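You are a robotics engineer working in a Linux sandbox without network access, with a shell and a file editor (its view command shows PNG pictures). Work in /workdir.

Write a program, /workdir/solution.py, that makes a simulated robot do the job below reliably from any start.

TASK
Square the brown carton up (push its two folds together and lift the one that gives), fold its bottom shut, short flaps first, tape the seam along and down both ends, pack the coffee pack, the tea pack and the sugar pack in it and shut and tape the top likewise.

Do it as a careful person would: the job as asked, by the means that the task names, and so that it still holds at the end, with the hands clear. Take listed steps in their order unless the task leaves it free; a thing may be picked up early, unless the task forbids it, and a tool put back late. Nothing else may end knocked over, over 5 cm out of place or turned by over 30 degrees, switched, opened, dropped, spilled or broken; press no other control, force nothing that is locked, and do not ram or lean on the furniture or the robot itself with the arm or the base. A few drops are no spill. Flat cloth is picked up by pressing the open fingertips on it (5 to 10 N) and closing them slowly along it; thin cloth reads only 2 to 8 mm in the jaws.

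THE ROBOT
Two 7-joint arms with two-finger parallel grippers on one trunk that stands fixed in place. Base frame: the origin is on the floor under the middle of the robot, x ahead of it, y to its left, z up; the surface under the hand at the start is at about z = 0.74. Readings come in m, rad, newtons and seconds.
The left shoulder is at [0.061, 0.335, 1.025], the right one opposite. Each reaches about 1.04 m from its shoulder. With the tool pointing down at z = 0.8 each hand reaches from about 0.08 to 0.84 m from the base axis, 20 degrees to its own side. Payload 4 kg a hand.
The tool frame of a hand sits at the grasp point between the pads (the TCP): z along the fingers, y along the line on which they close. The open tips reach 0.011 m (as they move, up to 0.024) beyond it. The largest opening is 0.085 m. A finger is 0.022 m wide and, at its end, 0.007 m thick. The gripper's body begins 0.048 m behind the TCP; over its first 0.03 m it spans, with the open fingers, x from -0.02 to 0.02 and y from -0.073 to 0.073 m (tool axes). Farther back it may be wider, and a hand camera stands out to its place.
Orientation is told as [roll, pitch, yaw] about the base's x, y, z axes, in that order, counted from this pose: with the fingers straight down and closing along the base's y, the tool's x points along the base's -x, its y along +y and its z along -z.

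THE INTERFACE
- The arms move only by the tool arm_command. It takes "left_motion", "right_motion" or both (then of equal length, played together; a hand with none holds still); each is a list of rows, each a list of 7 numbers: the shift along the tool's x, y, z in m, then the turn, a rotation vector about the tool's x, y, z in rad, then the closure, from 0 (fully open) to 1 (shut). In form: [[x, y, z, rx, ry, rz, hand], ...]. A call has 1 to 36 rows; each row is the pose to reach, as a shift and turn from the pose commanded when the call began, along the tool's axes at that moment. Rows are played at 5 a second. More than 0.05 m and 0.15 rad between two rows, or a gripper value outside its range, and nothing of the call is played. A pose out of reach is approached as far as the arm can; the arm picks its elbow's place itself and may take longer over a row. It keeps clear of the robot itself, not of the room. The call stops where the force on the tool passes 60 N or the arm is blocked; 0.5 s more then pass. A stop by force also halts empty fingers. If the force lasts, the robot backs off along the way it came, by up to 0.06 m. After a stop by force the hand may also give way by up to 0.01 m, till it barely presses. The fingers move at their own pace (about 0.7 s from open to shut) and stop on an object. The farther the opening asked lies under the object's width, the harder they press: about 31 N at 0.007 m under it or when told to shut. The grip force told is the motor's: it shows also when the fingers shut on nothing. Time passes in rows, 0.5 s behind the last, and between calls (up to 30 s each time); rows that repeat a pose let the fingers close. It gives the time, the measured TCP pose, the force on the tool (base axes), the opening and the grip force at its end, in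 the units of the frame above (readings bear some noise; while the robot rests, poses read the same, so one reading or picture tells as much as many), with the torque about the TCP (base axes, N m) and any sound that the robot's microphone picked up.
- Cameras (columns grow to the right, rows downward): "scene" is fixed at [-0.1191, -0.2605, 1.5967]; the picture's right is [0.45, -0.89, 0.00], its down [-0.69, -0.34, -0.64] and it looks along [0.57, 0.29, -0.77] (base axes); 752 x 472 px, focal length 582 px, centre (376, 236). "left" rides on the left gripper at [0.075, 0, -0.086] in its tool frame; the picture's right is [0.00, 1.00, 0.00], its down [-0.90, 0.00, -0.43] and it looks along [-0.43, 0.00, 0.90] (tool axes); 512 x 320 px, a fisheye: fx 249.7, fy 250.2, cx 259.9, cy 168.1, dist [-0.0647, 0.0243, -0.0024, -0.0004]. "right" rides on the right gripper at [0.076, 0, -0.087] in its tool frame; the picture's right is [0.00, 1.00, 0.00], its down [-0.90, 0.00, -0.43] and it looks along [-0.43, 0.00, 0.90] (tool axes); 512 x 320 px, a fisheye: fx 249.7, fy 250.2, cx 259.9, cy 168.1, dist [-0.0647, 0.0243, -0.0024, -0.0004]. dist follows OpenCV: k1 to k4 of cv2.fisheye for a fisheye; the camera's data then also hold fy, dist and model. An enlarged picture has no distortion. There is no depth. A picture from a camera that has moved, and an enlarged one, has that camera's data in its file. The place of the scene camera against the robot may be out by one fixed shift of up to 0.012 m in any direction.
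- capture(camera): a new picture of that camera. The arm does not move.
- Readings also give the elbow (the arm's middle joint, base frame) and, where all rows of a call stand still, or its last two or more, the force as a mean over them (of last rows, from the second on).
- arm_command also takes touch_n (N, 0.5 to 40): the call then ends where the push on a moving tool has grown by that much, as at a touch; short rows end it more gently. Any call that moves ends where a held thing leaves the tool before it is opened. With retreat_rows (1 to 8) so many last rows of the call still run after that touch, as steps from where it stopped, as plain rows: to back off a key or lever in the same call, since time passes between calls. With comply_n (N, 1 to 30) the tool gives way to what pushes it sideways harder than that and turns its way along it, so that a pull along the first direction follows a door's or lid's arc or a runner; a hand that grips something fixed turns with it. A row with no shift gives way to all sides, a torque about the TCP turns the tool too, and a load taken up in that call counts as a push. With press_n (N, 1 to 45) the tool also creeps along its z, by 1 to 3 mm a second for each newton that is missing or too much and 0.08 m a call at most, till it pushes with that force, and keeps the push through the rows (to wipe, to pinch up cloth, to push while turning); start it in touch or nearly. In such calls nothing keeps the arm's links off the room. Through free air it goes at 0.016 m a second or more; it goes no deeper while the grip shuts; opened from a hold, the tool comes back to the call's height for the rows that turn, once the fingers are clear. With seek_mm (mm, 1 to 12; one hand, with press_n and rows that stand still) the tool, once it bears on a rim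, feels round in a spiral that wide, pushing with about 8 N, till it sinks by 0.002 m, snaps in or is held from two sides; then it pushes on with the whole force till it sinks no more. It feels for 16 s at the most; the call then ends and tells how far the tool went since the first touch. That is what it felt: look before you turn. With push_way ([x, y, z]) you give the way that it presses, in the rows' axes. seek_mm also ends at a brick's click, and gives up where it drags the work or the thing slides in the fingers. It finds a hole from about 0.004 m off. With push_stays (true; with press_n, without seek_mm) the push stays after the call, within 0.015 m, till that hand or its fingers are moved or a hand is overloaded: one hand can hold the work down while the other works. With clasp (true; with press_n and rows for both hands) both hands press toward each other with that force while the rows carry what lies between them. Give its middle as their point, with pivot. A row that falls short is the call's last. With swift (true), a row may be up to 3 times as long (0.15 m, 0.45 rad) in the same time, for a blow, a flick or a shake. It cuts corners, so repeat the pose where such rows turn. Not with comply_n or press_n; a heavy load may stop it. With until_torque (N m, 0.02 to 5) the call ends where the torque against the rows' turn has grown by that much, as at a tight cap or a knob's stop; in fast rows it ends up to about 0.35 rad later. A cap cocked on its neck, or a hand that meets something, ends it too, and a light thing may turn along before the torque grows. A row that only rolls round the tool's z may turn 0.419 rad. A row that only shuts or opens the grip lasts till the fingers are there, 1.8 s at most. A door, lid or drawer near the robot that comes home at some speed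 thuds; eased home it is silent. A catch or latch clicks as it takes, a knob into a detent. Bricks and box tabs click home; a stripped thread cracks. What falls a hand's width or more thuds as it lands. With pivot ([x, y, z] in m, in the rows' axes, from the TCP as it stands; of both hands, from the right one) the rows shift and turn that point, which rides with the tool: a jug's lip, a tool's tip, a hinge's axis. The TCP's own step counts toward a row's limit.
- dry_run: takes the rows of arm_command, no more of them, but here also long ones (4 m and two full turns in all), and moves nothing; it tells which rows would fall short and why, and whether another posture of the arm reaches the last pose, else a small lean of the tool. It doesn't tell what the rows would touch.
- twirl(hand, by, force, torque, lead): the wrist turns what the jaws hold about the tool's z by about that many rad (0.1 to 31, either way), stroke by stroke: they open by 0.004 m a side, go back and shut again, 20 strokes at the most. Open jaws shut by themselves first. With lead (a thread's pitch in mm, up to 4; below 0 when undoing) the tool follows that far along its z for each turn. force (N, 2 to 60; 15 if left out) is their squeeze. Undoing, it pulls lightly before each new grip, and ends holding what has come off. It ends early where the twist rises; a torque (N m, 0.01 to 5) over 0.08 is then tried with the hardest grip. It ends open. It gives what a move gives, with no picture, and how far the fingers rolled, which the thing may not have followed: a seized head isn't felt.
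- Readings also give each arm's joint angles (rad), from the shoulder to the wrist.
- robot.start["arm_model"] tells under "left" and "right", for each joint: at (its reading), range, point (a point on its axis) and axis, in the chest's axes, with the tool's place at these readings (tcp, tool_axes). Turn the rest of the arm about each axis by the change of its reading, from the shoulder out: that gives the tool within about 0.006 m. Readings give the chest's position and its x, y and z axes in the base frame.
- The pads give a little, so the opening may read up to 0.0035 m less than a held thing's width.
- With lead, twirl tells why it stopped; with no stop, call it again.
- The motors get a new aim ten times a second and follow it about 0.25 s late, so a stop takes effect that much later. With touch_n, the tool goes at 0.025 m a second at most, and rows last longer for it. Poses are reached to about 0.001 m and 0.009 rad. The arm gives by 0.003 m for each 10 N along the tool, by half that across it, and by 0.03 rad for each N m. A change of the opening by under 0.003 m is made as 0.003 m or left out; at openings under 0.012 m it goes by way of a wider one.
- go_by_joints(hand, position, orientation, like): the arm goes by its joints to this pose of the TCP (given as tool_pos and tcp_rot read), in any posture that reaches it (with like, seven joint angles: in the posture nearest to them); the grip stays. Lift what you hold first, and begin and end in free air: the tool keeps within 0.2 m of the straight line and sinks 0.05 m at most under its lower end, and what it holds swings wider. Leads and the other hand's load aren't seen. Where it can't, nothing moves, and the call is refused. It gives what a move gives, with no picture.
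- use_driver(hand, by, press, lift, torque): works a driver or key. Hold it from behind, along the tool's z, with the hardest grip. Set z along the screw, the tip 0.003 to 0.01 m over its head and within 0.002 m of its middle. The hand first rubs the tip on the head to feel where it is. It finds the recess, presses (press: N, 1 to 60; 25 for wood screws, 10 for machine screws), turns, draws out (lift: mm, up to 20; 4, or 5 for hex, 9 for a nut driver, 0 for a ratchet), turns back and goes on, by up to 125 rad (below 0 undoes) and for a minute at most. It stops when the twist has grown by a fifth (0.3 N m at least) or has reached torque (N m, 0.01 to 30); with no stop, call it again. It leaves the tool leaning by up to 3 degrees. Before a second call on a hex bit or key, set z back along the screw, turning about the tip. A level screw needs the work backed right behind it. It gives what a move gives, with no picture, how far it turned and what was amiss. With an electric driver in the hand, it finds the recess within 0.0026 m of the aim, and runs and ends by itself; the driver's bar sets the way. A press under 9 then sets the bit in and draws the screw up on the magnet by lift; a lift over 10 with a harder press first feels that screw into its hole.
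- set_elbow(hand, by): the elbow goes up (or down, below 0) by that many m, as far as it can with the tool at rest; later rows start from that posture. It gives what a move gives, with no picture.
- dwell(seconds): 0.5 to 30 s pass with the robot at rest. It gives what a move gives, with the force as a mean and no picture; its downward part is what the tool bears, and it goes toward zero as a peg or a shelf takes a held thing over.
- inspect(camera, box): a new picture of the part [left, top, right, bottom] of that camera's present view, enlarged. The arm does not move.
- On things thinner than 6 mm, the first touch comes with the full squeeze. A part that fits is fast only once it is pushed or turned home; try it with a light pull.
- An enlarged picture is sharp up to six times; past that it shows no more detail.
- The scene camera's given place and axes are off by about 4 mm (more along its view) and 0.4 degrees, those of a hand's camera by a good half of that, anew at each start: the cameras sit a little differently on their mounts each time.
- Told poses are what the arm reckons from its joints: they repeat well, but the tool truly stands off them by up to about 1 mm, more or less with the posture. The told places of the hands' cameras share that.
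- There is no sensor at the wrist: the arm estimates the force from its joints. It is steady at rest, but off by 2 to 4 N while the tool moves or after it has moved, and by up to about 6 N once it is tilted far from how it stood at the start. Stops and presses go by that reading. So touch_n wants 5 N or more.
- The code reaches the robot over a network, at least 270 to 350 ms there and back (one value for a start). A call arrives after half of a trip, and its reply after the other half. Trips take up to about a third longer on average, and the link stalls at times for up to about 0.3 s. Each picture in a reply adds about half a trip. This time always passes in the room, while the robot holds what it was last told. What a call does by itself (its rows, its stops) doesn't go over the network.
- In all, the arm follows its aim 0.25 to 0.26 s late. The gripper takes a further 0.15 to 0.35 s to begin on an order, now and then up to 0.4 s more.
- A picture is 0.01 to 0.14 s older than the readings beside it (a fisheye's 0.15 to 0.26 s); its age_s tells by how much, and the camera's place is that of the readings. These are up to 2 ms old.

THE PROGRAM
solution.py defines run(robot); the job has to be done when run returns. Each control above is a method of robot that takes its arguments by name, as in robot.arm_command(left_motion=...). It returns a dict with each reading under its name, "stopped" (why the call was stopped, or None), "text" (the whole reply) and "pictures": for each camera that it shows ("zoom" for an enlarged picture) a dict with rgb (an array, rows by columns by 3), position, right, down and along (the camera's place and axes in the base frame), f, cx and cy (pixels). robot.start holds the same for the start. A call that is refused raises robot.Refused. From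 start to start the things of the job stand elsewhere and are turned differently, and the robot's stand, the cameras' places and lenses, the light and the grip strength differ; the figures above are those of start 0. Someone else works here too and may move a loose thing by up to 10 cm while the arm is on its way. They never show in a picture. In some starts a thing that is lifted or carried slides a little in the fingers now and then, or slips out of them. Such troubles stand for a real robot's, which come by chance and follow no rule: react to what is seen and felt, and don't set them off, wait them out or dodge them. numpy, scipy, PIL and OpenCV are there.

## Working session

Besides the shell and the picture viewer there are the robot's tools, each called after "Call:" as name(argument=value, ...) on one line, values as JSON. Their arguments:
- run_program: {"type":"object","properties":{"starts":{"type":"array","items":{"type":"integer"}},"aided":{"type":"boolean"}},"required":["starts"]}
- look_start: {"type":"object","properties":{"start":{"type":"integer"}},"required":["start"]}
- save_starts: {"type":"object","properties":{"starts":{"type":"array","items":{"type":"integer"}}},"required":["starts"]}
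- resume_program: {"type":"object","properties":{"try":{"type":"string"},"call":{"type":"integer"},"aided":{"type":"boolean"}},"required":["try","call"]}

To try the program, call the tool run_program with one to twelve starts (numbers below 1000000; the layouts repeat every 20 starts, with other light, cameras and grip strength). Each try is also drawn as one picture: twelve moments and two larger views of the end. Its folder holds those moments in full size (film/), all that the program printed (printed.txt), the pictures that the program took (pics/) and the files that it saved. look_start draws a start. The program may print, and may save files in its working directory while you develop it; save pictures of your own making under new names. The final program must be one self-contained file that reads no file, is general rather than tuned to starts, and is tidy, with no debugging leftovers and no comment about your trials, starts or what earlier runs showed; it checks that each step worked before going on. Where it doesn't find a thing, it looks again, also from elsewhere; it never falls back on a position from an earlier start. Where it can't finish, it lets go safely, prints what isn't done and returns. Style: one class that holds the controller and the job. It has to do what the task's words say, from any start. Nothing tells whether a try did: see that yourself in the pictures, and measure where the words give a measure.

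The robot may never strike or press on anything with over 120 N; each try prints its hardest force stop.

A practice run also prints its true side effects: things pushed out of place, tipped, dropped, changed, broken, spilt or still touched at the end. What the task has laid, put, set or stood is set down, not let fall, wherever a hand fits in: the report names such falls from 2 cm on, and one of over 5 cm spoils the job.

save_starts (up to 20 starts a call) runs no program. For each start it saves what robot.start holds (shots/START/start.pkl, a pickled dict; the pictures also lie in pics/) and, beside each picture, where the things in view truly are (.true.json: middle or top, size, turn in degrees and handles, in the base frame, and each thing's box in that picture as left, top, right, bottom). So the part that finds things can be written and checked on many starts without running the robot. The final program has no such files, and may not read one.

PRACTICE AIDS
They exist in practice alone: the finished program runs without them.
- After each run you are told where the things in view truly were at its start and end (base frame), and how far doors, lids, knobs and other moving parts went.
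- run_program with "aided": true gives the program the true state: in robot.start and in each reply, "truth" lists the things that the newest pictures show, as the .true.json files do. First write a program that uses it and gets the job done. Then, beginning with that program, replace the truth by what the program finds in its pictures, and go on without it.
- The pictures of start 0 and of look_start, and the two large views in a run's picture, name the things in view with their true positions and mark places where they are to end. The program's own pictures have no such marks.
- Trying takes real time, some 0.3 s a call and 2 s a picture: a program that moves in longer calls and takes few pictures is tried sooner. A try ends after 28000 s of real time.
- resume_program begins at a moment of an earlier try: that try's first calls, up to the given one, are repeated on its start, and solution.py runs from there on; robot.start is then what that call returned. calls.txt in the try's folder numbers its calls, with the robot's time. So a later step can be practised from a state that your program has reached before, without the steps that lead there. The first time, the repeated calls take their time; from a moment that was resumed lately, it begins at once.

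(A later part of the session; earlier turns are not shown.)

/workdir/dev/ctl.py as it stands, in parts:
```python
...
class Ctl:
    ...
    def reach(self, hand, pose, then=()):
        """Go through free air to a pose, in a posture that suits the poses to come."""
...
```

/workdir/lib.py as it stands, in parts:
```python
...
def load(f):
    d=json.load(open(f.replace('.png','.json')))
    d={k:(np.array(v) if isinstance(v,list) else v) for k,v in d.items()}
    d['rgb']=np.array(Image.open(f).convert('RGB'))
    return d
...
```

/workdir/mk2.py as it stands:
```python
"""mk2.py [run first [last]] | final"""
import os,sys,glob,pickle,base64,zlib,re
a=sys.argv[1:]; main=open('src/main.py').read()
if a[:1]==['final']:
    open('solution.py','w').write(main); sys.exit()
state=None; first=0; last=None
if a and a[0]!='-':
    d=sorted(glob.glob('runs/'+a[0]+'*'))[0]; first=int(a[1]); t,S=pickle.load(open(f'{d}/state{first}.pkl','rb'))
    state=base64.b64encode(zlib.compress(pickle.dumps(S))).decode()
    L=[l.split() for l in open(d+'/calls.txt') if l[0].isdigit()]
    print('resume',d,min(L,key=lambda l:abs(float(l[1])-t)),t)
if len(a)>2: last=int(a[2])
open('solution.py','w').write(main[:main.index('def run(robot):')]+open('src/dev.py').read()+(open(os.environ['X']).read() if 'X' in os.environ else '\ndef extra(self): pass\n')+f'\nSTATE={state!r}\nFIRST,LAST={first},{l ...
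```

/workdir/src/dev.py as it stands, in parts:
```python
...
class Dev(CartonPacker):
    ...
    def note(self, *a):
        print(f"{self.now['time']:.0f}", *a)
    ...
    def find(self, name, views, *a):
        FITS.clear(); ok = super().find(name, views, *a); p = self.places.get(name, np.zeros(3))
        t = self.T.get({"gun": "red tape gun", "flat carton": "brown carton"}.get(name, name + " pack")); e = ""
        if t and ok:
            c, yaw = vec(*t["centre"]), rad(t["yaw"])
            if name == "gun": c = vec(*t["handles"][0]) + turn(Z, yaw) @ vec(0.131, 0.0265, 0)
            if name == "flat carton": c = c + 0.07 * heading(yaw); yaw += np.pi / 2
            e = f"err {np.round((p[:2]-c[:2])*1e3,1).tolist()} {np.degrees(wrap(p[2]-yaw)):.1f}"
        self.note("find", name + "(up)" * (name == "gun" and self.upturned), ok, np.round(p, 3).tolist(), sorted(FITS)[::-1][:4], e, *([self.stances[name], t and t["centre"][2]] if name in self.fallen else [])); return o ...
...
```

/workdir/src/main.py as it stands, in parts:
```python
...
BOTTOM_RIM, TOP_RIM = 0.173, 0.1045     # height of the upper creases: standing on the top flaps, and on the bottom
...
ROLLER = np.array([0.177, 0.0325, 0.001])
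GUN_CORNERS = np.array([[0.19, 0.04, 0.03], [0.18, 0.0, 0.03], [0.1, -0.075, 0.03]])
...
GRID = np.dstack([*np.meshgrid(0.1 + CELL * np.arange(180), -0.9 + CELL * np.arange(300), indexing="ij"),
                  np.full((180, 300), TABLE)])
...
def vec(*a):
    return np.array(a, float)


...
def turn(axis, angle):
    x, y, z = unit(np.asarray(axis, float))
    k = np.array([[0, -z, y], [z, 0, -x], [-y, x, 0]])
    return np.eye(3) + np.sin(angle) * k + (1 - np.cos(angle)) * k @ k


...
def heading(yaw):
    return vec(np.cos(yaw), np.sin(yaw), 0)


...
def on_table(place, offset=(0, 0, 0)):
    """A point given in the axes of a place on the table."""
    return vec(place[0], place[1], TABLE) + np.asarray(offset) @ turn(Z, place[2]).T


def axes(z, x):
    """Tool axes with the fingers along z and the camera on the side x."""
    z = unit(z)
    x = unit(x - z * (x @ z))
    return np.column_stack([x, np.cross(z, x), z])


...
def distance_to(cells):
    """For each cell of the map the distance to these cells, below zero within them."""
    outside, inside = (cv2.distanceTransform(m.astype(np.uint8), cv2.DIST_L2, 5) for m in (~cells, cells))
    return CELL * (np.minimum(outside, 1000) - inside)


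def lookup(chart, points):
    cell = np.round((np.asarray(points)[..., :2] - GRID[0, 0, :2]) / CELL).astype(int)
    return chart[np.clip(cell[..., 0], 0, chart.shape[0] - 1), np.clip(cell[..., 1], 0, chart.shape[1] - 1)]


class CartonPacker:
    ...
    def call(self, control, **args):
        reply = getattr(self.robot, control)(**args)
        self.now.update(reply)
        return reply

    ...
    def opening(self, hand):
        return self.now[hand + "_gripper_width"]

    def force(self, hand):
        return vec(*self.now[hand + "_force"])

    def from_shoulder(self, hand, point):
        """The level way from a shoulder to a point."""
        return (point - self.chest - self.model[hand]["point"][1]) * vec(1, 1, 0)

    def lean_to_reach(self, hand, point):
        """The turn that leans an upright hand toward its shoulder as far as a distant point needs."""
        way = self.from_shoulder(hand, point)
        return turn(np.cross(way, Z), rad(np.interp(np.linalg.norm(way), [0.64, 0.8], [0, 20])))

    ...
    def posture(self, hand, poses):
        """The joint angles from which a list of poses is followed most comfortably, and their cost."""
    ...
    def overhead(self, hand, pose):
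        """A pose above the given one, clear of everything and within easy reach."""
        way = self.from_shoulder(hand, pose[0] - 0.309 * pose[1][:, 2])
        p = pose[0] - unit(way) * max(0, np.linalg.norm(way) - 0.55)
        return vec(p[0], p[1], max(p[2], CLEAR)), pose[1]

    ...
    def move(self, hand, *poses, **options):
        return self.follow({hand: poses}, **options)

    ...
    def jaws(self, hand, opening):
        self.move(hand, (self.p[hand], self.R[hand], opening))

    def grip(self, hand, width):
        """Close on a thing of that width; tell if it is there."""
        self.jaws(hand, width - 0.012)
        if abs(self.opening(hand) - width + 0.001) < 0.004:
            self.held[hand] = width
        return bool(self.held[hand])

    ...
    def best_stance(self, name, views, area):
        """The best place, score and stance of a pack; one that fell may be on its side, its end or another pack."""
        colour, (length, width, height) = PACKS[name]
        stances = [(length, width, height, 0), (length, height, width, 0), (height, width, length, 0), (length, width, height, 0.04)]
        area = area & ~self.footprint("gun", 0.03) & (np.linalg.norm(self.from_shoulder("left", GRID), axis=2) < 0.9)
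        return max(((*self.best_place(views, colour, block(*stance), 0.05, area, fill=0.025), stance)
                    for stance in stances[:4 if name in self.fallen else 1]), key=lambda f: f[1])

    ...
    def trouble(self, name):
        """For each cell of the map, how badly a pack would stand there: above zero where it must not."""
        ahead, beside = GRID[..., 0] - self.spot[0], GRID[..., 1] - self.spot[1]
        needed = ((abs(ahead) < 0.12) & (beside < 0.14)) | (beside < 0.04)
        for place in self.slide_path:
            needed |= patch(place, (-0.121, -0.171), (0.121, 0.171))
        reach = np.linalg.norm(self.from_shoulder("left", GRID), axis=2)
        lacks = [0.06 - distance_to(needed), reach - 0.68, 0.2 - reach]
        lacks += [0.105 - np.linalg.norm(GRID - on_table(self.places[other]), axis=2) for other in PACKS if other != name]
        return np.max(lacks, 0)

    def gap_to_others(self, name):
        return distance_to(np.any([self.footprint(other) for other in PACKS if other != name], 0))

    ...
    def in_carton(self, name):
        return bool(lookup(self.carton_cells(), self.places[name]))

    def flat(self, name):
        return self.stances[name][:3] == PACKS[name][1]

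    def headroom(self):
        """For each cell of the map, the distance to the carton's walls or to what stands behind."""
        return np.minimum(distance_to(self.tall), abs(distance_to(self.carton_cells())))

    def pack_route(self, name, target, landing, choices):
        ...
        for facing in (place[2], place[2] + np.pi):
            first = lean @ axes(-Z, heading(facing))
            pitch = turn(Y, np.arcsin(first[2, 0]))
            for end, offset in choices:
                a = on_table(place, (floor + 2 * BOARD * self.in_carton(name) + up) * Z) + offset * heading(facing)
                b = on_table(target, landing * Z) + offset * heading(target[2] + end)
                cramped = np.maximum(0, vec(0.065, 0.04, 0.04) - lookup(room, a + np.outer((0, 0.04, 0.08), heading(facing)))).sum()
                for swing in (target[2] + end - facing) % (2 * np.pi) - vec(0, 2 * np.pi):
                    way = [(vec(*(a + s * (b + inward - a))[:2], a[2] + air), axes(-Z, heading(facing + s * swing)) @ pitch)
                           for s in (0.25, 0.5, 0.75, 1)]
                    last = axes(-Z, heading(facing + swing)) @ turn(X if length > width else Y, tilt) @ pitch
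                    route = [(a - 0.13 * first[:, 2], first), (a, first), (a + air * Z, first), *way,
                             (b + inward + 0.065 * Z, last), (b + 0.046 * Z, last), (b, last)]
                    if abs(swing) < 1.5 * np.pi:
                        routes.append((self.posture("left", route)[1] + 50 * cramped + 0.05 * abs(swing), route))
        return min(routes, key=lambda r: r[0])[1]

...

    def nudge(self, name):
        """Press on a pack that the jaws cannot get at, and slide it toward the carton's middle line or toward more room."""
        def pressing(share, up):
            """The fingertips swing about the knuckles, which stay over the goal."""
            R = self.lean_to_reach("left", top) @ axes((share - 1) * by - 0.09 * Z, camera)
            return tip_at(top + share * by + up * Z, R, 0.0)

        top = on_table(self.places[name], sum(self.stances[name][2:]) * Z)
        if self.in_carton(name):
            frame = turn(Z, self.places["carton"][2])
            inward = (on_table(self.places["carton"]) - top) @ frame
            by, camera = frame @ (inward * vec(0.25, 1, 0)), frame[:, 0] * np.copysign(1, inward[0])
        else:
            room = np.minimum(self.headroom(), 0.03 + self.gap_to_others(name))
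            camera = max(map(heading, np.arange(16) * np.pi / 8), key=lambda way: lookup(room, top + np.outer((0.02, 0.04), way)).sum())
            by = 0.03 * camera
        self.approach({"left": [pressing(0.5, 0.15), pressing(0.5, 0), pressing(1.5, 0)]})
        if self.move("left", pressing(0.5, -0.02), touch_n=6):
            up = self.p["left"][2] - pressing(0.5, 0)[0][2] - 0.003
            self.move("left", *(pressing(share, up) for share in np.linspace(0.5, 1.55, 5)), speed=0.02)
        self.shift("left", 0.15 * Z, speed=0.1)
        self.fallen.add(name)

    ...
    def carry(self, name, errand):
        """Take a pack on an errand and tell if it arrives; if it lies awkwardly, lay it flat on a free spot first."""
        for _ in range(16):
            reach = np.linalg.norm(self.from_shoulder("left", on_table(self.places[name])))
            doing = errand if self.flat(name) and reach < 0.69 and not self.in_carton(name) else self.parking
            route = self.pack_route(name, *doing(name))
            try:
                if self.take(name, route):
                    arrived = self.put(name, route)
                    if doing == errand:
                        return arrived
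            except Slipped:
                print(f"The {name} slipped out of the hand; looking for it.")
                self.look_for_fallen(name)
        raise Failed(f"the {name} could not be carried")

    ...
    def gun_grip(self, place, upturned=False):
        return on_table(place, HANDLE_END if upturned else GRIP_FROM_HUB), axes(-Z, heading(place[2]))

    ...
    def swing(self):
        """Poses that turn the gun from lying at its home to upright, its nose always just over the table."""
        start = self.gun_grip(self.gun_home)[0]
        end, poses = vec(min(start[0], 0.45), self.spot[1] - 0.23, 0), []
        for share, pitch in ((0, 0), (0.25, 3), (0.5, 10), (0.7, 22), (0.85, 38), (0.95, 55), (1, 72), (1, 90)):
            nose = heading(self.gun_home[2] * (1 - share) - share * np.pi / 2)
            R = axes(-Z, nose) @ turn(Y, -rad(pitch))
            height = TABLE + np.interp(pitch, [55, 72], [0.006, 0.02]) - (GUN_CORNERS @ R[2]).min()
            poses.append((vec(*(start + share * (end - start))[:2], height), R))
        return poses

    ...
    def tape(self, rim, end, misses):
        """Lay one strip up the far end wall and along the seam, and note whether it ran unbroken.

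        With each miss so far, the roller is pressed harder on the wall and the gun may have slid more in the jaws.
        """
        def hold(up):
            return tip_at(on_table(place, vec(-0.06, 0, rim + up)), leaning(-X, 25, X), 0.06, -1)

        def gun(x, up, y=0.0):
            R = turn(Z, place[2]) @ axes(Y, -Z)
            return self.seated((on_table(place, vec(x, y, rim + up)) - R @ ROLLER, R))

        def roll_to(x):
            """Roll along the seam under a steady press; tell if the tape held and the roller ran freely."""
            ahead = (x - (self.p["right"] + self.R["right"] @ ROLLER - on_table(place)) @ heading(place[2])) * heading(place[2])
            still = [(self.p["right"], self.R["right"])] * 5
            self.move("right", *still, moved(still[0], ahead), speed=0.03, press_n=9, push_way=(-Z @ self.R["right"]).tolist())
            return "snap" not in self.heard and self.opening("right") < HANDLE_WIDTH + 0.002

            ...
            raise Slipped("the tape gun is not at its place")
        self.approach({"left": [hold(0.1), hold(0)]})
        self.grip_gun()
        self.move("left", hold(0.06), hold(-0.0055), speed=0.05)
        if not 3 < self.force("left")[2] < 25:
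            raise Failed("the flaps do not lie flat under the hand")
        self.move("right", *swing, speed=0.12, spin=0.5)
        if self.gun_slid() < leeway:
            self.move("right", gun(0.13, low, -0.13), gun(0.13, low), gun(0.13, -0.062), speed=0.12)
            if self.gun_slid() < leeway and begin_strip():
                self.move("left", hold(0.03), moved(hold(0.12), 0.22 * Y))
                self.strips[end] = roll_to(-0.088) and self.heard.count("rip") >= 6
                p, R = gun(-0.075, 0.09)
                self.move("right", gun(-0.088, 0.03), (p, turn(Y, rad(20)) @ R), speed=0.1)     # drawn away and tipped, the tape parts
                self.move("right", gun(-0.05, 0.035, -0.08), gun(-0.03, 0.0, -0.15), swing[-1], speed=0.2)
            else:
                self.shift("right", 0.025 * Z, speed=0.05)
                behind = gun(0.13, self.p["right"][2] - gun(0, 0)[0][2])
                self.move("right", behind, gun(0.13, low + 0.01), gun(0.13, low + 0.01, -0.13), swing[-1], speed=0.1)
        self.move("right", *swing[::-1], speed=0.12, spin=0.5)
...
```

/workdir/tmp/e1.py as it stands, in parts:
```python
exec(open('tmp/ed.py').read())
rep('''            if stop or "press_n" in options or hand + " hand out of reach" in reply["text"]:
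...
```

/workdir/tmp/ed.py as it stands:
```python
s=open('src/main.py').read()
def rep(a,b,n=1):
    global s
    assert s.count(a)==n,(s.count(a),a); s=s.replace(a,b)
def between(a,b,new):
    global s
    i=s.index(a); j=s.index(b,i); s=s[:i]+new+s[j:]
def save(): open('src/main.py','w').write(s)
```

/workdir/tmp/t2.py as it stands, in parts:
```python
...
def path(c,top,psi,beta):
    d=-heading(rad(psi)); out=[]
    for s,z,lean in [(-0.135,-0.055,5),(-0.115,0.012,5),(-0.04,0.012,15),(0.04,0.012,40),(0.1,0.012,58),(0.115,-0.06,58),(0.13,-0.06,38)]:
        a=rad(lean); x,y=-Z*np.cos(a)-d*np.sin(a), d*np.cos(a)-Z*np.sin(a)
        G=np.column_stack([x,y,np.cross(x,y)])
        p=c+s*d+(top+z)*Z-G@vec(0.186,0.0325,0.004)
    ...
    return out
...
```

```bash
cd /workdir; cat > tmp/e2.py <<'EOF'
exec(open('tmp/ed.py').read())
rep("[0.64, 0.8], [0, 20])","[0.64, 0.88], [0, 30])")
rep('''        """Close on a thing of that width; tell if it is there."""
        self.jaws(hand, width - 0.012)
        if abs(self.opening(hand) - width + 0.001) < 0.004:
''','''        """Close on a thing of that width, which leaning jaws take askew; tell if it is there."""
        self.jaws(hand, width - 0.012)
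        if -0.005 < self.opening(hand) - width < 0.003 + 0.035 * abs(self.R[hand][2, 1]):
''')
rep('''                    way = [(vec(*(a + s * (b + inward - a))[:2], a[2] + air), axes(-Z, heading(facing + s * swing)) @ pitch)
                           for s in (0.25, 0.5, 0.75, 1)]
                    last = axes(-Z, heading(facing + swing)) @ turn(X if length > width else Y, tilt) @ pitch
                    route = [(a - 0.13 * first[:, 2], first), (a, first), (a + air * Z, first), *way,
                             (b + inward + 0.065 * Z, last), (b + 0.046 * Z, last), (b, last)]
''','''                    way = [(p, self.lean_to_reach("left", p) @ axes(-Z, heading(facing + swing * k / 4)))
                           for k, p in enumerate(np.linspace(a + air * Z, vec(*(b + inward)[:2], a[2] + air), 5))]
                    last = axes(-Z, heading(facing + swing)) @ turn(X if length > width else Y, tilt) @ pitch
                    route = [(a - 0.13 * first[:, 2], first), (a, first), *way[:4], (way[4][0], last),
                             (b + inward + 0.065 * Z, last), (b + 0.046 * Z, last), (b, last)]
''')
rep('''            room = np.minimum(self.headroom(), 0.03 + self.gap_to_others(name))
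''','''            room = np.min([self.headroom(), 0.03 + self.gap_to_others(name), 0.78 - self.reach(GRID)], 0)
''')
rep('''    def lean_to_reach(self''','''    def reach(self, points):
        """How far points are from the left shoulder, whose hand takes the packs."""
        return np.linalg.norm(self.from_shoulder("left", points), axis=-1)

    def lean_to_reach(self''')
rep('''(np.linalg.norm(self.from_shoulder("left", GRID), axis=2) < 0.9)''','''(self.reach(GRID) < 0.9)''')
rep('''        reach = np.linalg.norm(self.from_shoulder("left", GRID), axis=2)
        lacks = [0.06 - distance_to(needed), reach - 0.68, 0.2 - reach]
''','''        lacks = [0.06 - distance_to(needed), self.reach(GRID) - 0.68, 0.2 - self.reach(GRID)]
''')
rep('''            reach = np.linalg.norm(self.from_shoulder("left", on_table(self.places[name])))
            doing = errand if self.flat(name) and reach < 0.69 and not self.in_carton(name) else self.parking
''','''            handy = self.flat(name) and self.reach(on_table(self.places[name])) < 0.69 and not self.in_carton(name)
            doing = errand if handy else self.parking
''')
rep('''        end, poses = vec(min(start[0], 0.45), self.spot[1] - 0.23, 0), []''','''        end, poses = self.spot + vec(0.02, -0.33, 0), []''')
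rep('''        """Poses that turn the gun from lying at its home to upright, its nose always just over the table."""''',
    '''        """Poses that turn the gun from lying at its home to upright, a length from the carton, its nose just over the table."""''')
rep('''speed=0.03, press_n=9, push_way''','''speed=0.03, press_n=press, push_way''')
rep('''            self.move("right", gun(0.13, low, -0.13), gun(0.13, low), gun(0.13, -0.062), speed=0.12)
''','''            self.move("right", gun(0.13, low, -0.13), gun(0.13, low), gun(0.13, -0.062), speed=0.12)
            self.call("dwell", seconds=0.5)
            press = float(np.clip(14 + misses / 2 + self.force("right")[2], 8, 22))     # 10 N more than the gun reads in the air
''')
rep('''With each miss so far, the roller is pressed harder on the wall and''','''With each miss so far, the roller is pressed harder and''')
save()
d=open('src/dev.py').read()
d=d.replace("p = self.places.get(name, np.zeros(3))","p = self.places.get(name); p = np.zeros(3) if p is None else p")
d=d.replace("    def nudge(self, name):","    def grip(self, hand, width):\n        r = super().grip(hand, width); self.note('grip', r, self.opening(hand), round(self.R[hand][2, 1], 2)); return r\n    def nudge(self, name):")
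open('src/dev.py','w').write(d)
EOF
python3 tmp/e2.py; python3 mk2.py; python3 -c "import solution"
cat > tmp/k1.py <<'EOF'
import sys,glob,pickle,numpy as np
sys.path.insert(0,'src')
from main import *
for d in sorted(glob.glob('runs/056*')+glob.glob('runs/052*')+glob.glob('runs/046*')):
    try: st=pickle.load(open(d+'/state4.pkl','rb'))[1]
    except: continue
    J=CartonPacker.__new__(CartonPacker); J.__dict__.update(st); place=vec(*J.spot[:2],0); J.slid=np.zeros(3)
    def gun(x,up,y=0.0,rim=BOTTOM_RIM):
        R=axes(Y,-Z); return (on_table(place,vec(x,y,rim+up))-R@ROLLER,R)
    sw=J.swing(); p,R=J.gun_grip(J.gun_home)
    route=[(p+0.17*Z,R),(p,R),*sw,gun(0.13,0.035-BOTTOM_RIM,-0.13),gun(0.13,0.035-BOTTOM_RIM),gun(-0.09,0.01)]
    q,c=J.posture('right',[J.overhead('right',route[0]),*route])
    nose=min((pp+RR@GUN_CORNERS[0])[1] for pp,RR in sw); b=GRID[J.bench]
    tall=distance_to(J.tall); near=min(lookup(tall,pp+RR@k) for pp,RR in sw for k in GUN_CORNERS)
    print(d[-3:],np.round(J.spot[:2],2),np.round(p[:2],2),f"cost {c:.2f} nose {nose:.2f} right edge {b[:,1].min():.2f} near edge {b[:,0].min():.2f} tall {near:.2f}")
EOF
python3 tmp/k1.py
```

```text
100 [0.39 0.01] [ 0.37 -0.38] cost 0.84 nose -0.50 right edge -0.54 near edge 0.21 tall 0.04
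101 [ 0.42 -0.12] [ 0.5 -0.5] cost 0.61 nose -0.63 right edge -0.64 near edge 0.26 tall 0.01
104 [ 0.45 -0.14] [ 0.47 -0.53] cost 0.71 nose -0.65 right edge -0.64 near edge 0.32 tall -0.00
106 [ 0.45 -0.14] [ 0.49 -0.53] cost 0.74 nose -0.65 right edge -0.64 near edge 0.31 tall -0.02
107 [ 0.48 -0.12] [ 0.65 -0.54] cost 0.66 nose -0.64 right edge -0.64 near edge 0.36 tall 0.00
108 [ 0.45 -0.02] [ 0.53 -0.43] cost 0.42 nose -0.54 right edge -0.58 near edge 0.31 tall 0.05
109 [ 0.45 -0.09] [ 0.57 -0.46] cost 0.53 nose -0.60 right edge -0.59 near edge 0.31 tall -0.01
118 [ 0.39 -0.16] [ 0.39 -0.53] cost 0.77 nose -0.67 right edge -0.69 near edge 0.21 tall 0.01
105 [ 0.45 -0.04] [ 0.43 -0.42] cost 0.41 nose -0.56 right edge -0.59 near edge 0.27 tall 0.04
113 [ 0.45 -0.08] [ 0.47 -0.48] cost 0.49 nose -0.59 right edge -0.64 near edge 0.32 tall 0.06
119 [ 0.45 -0.  ] [ 0.52 -0.38] cost 0.43 nose -0.51 right edge -0.59 near edge 0.31 tall 0.05
121 [ 0.42 -0.12] [ 0.5 -0.5] cost 0.62 nose -0.63 right edge -0.64 near edge 0.26 tall 0.01
122 [0.48 0.03] [ 0.51 -0.35] cost 0.28 nose -0.48 right edge -0.54 near edge 0.36 tall 0.06
126 [ 0.45 -0.14] [ 0.49 -0.53] cost 0.74 nose -0.66 right edge -0.64 near edge 0.31 tall -0.02
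132 [ 0.45 -0.02] [ 0.49 -0.43] cost 0.43 nose -0.53 right edge -0.59 near edge 0.26 tall 0.04
134 [ 0.45 -0.09] [ 0.59 -0.47] cost 0.53 nose -0.60 right edge -0.59 near edge 0.31 tall -0.01
123 [ 0.45 -0.14] [ 0.49 -0.6 ] cost 0.74 nose -0.69 right edge -0.69 near edge 0.32 tall -0.00
124 [ 0.45 -0.14] [ 0.47 -0.53] cost 0.71 nose -0.65 right edge -0.64 near edge 0.32 tall -0.00
127 [ 0.48 -0.12] [ 0.65 -0.55] cost 0.66 nose -0.64 right edge -0.64 near edge 0.36 tall -0.00
128 [ 0.45 -0.02] [ 0.53 -0.43] cost 0.42 nose -0.54 right edge -0.59 near edge 0.31 tall 0.05
129 [ 0.45 -0.09] [ 0.57 -0.46] cost 0.53 nose -0.60 right edge -0.59 near edge 0.31 tall -0.01
130 [ 0.45 -0.14] [ 0.59 -0.55] cost 0.74 nose -0.66 right edge -0.64 near edge 0.31 tall -0.02
132 [ 0.45 -0.02] [ 0.48 -0.43] cost 0.43 nose -0.53 right edge -0.59 near edge 0.26 tall 0.05
135 [ 0.44 -0.15] [ 0.44 -0.61] cost 0.78 nose -0.69 right edge -0.73 near edge 0.26 tall 0.03
136 [ 0.45 -0.08] [ 0.42 -0.48] cost 0.49 nose -0.59 right edge -0.59 near edge 0.26 tall 0.00
137 [ 0.45 -0.05] [ 0.5  -0.41] cost 0.41 nose -0.56 right edge -0.64 near edge 0.32 tall 0.08
138 [ 0.39 -0.16] [ 0.39 -0.53] cost 0.77 nose -0.67 right edge -0.69 near edge 0.21 tall 0.01
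```

```bash
cd /workdir && ls && wc -l src/main.py
```

```text
dev
fm.py
jumps.py
kin.py
lg.py
lib.py
mk.sh
mk2.py
off.py
pics
runs
shots
solution.py
src
start0
sv.py
t
tmp
v.py
1347 src/main.py
```

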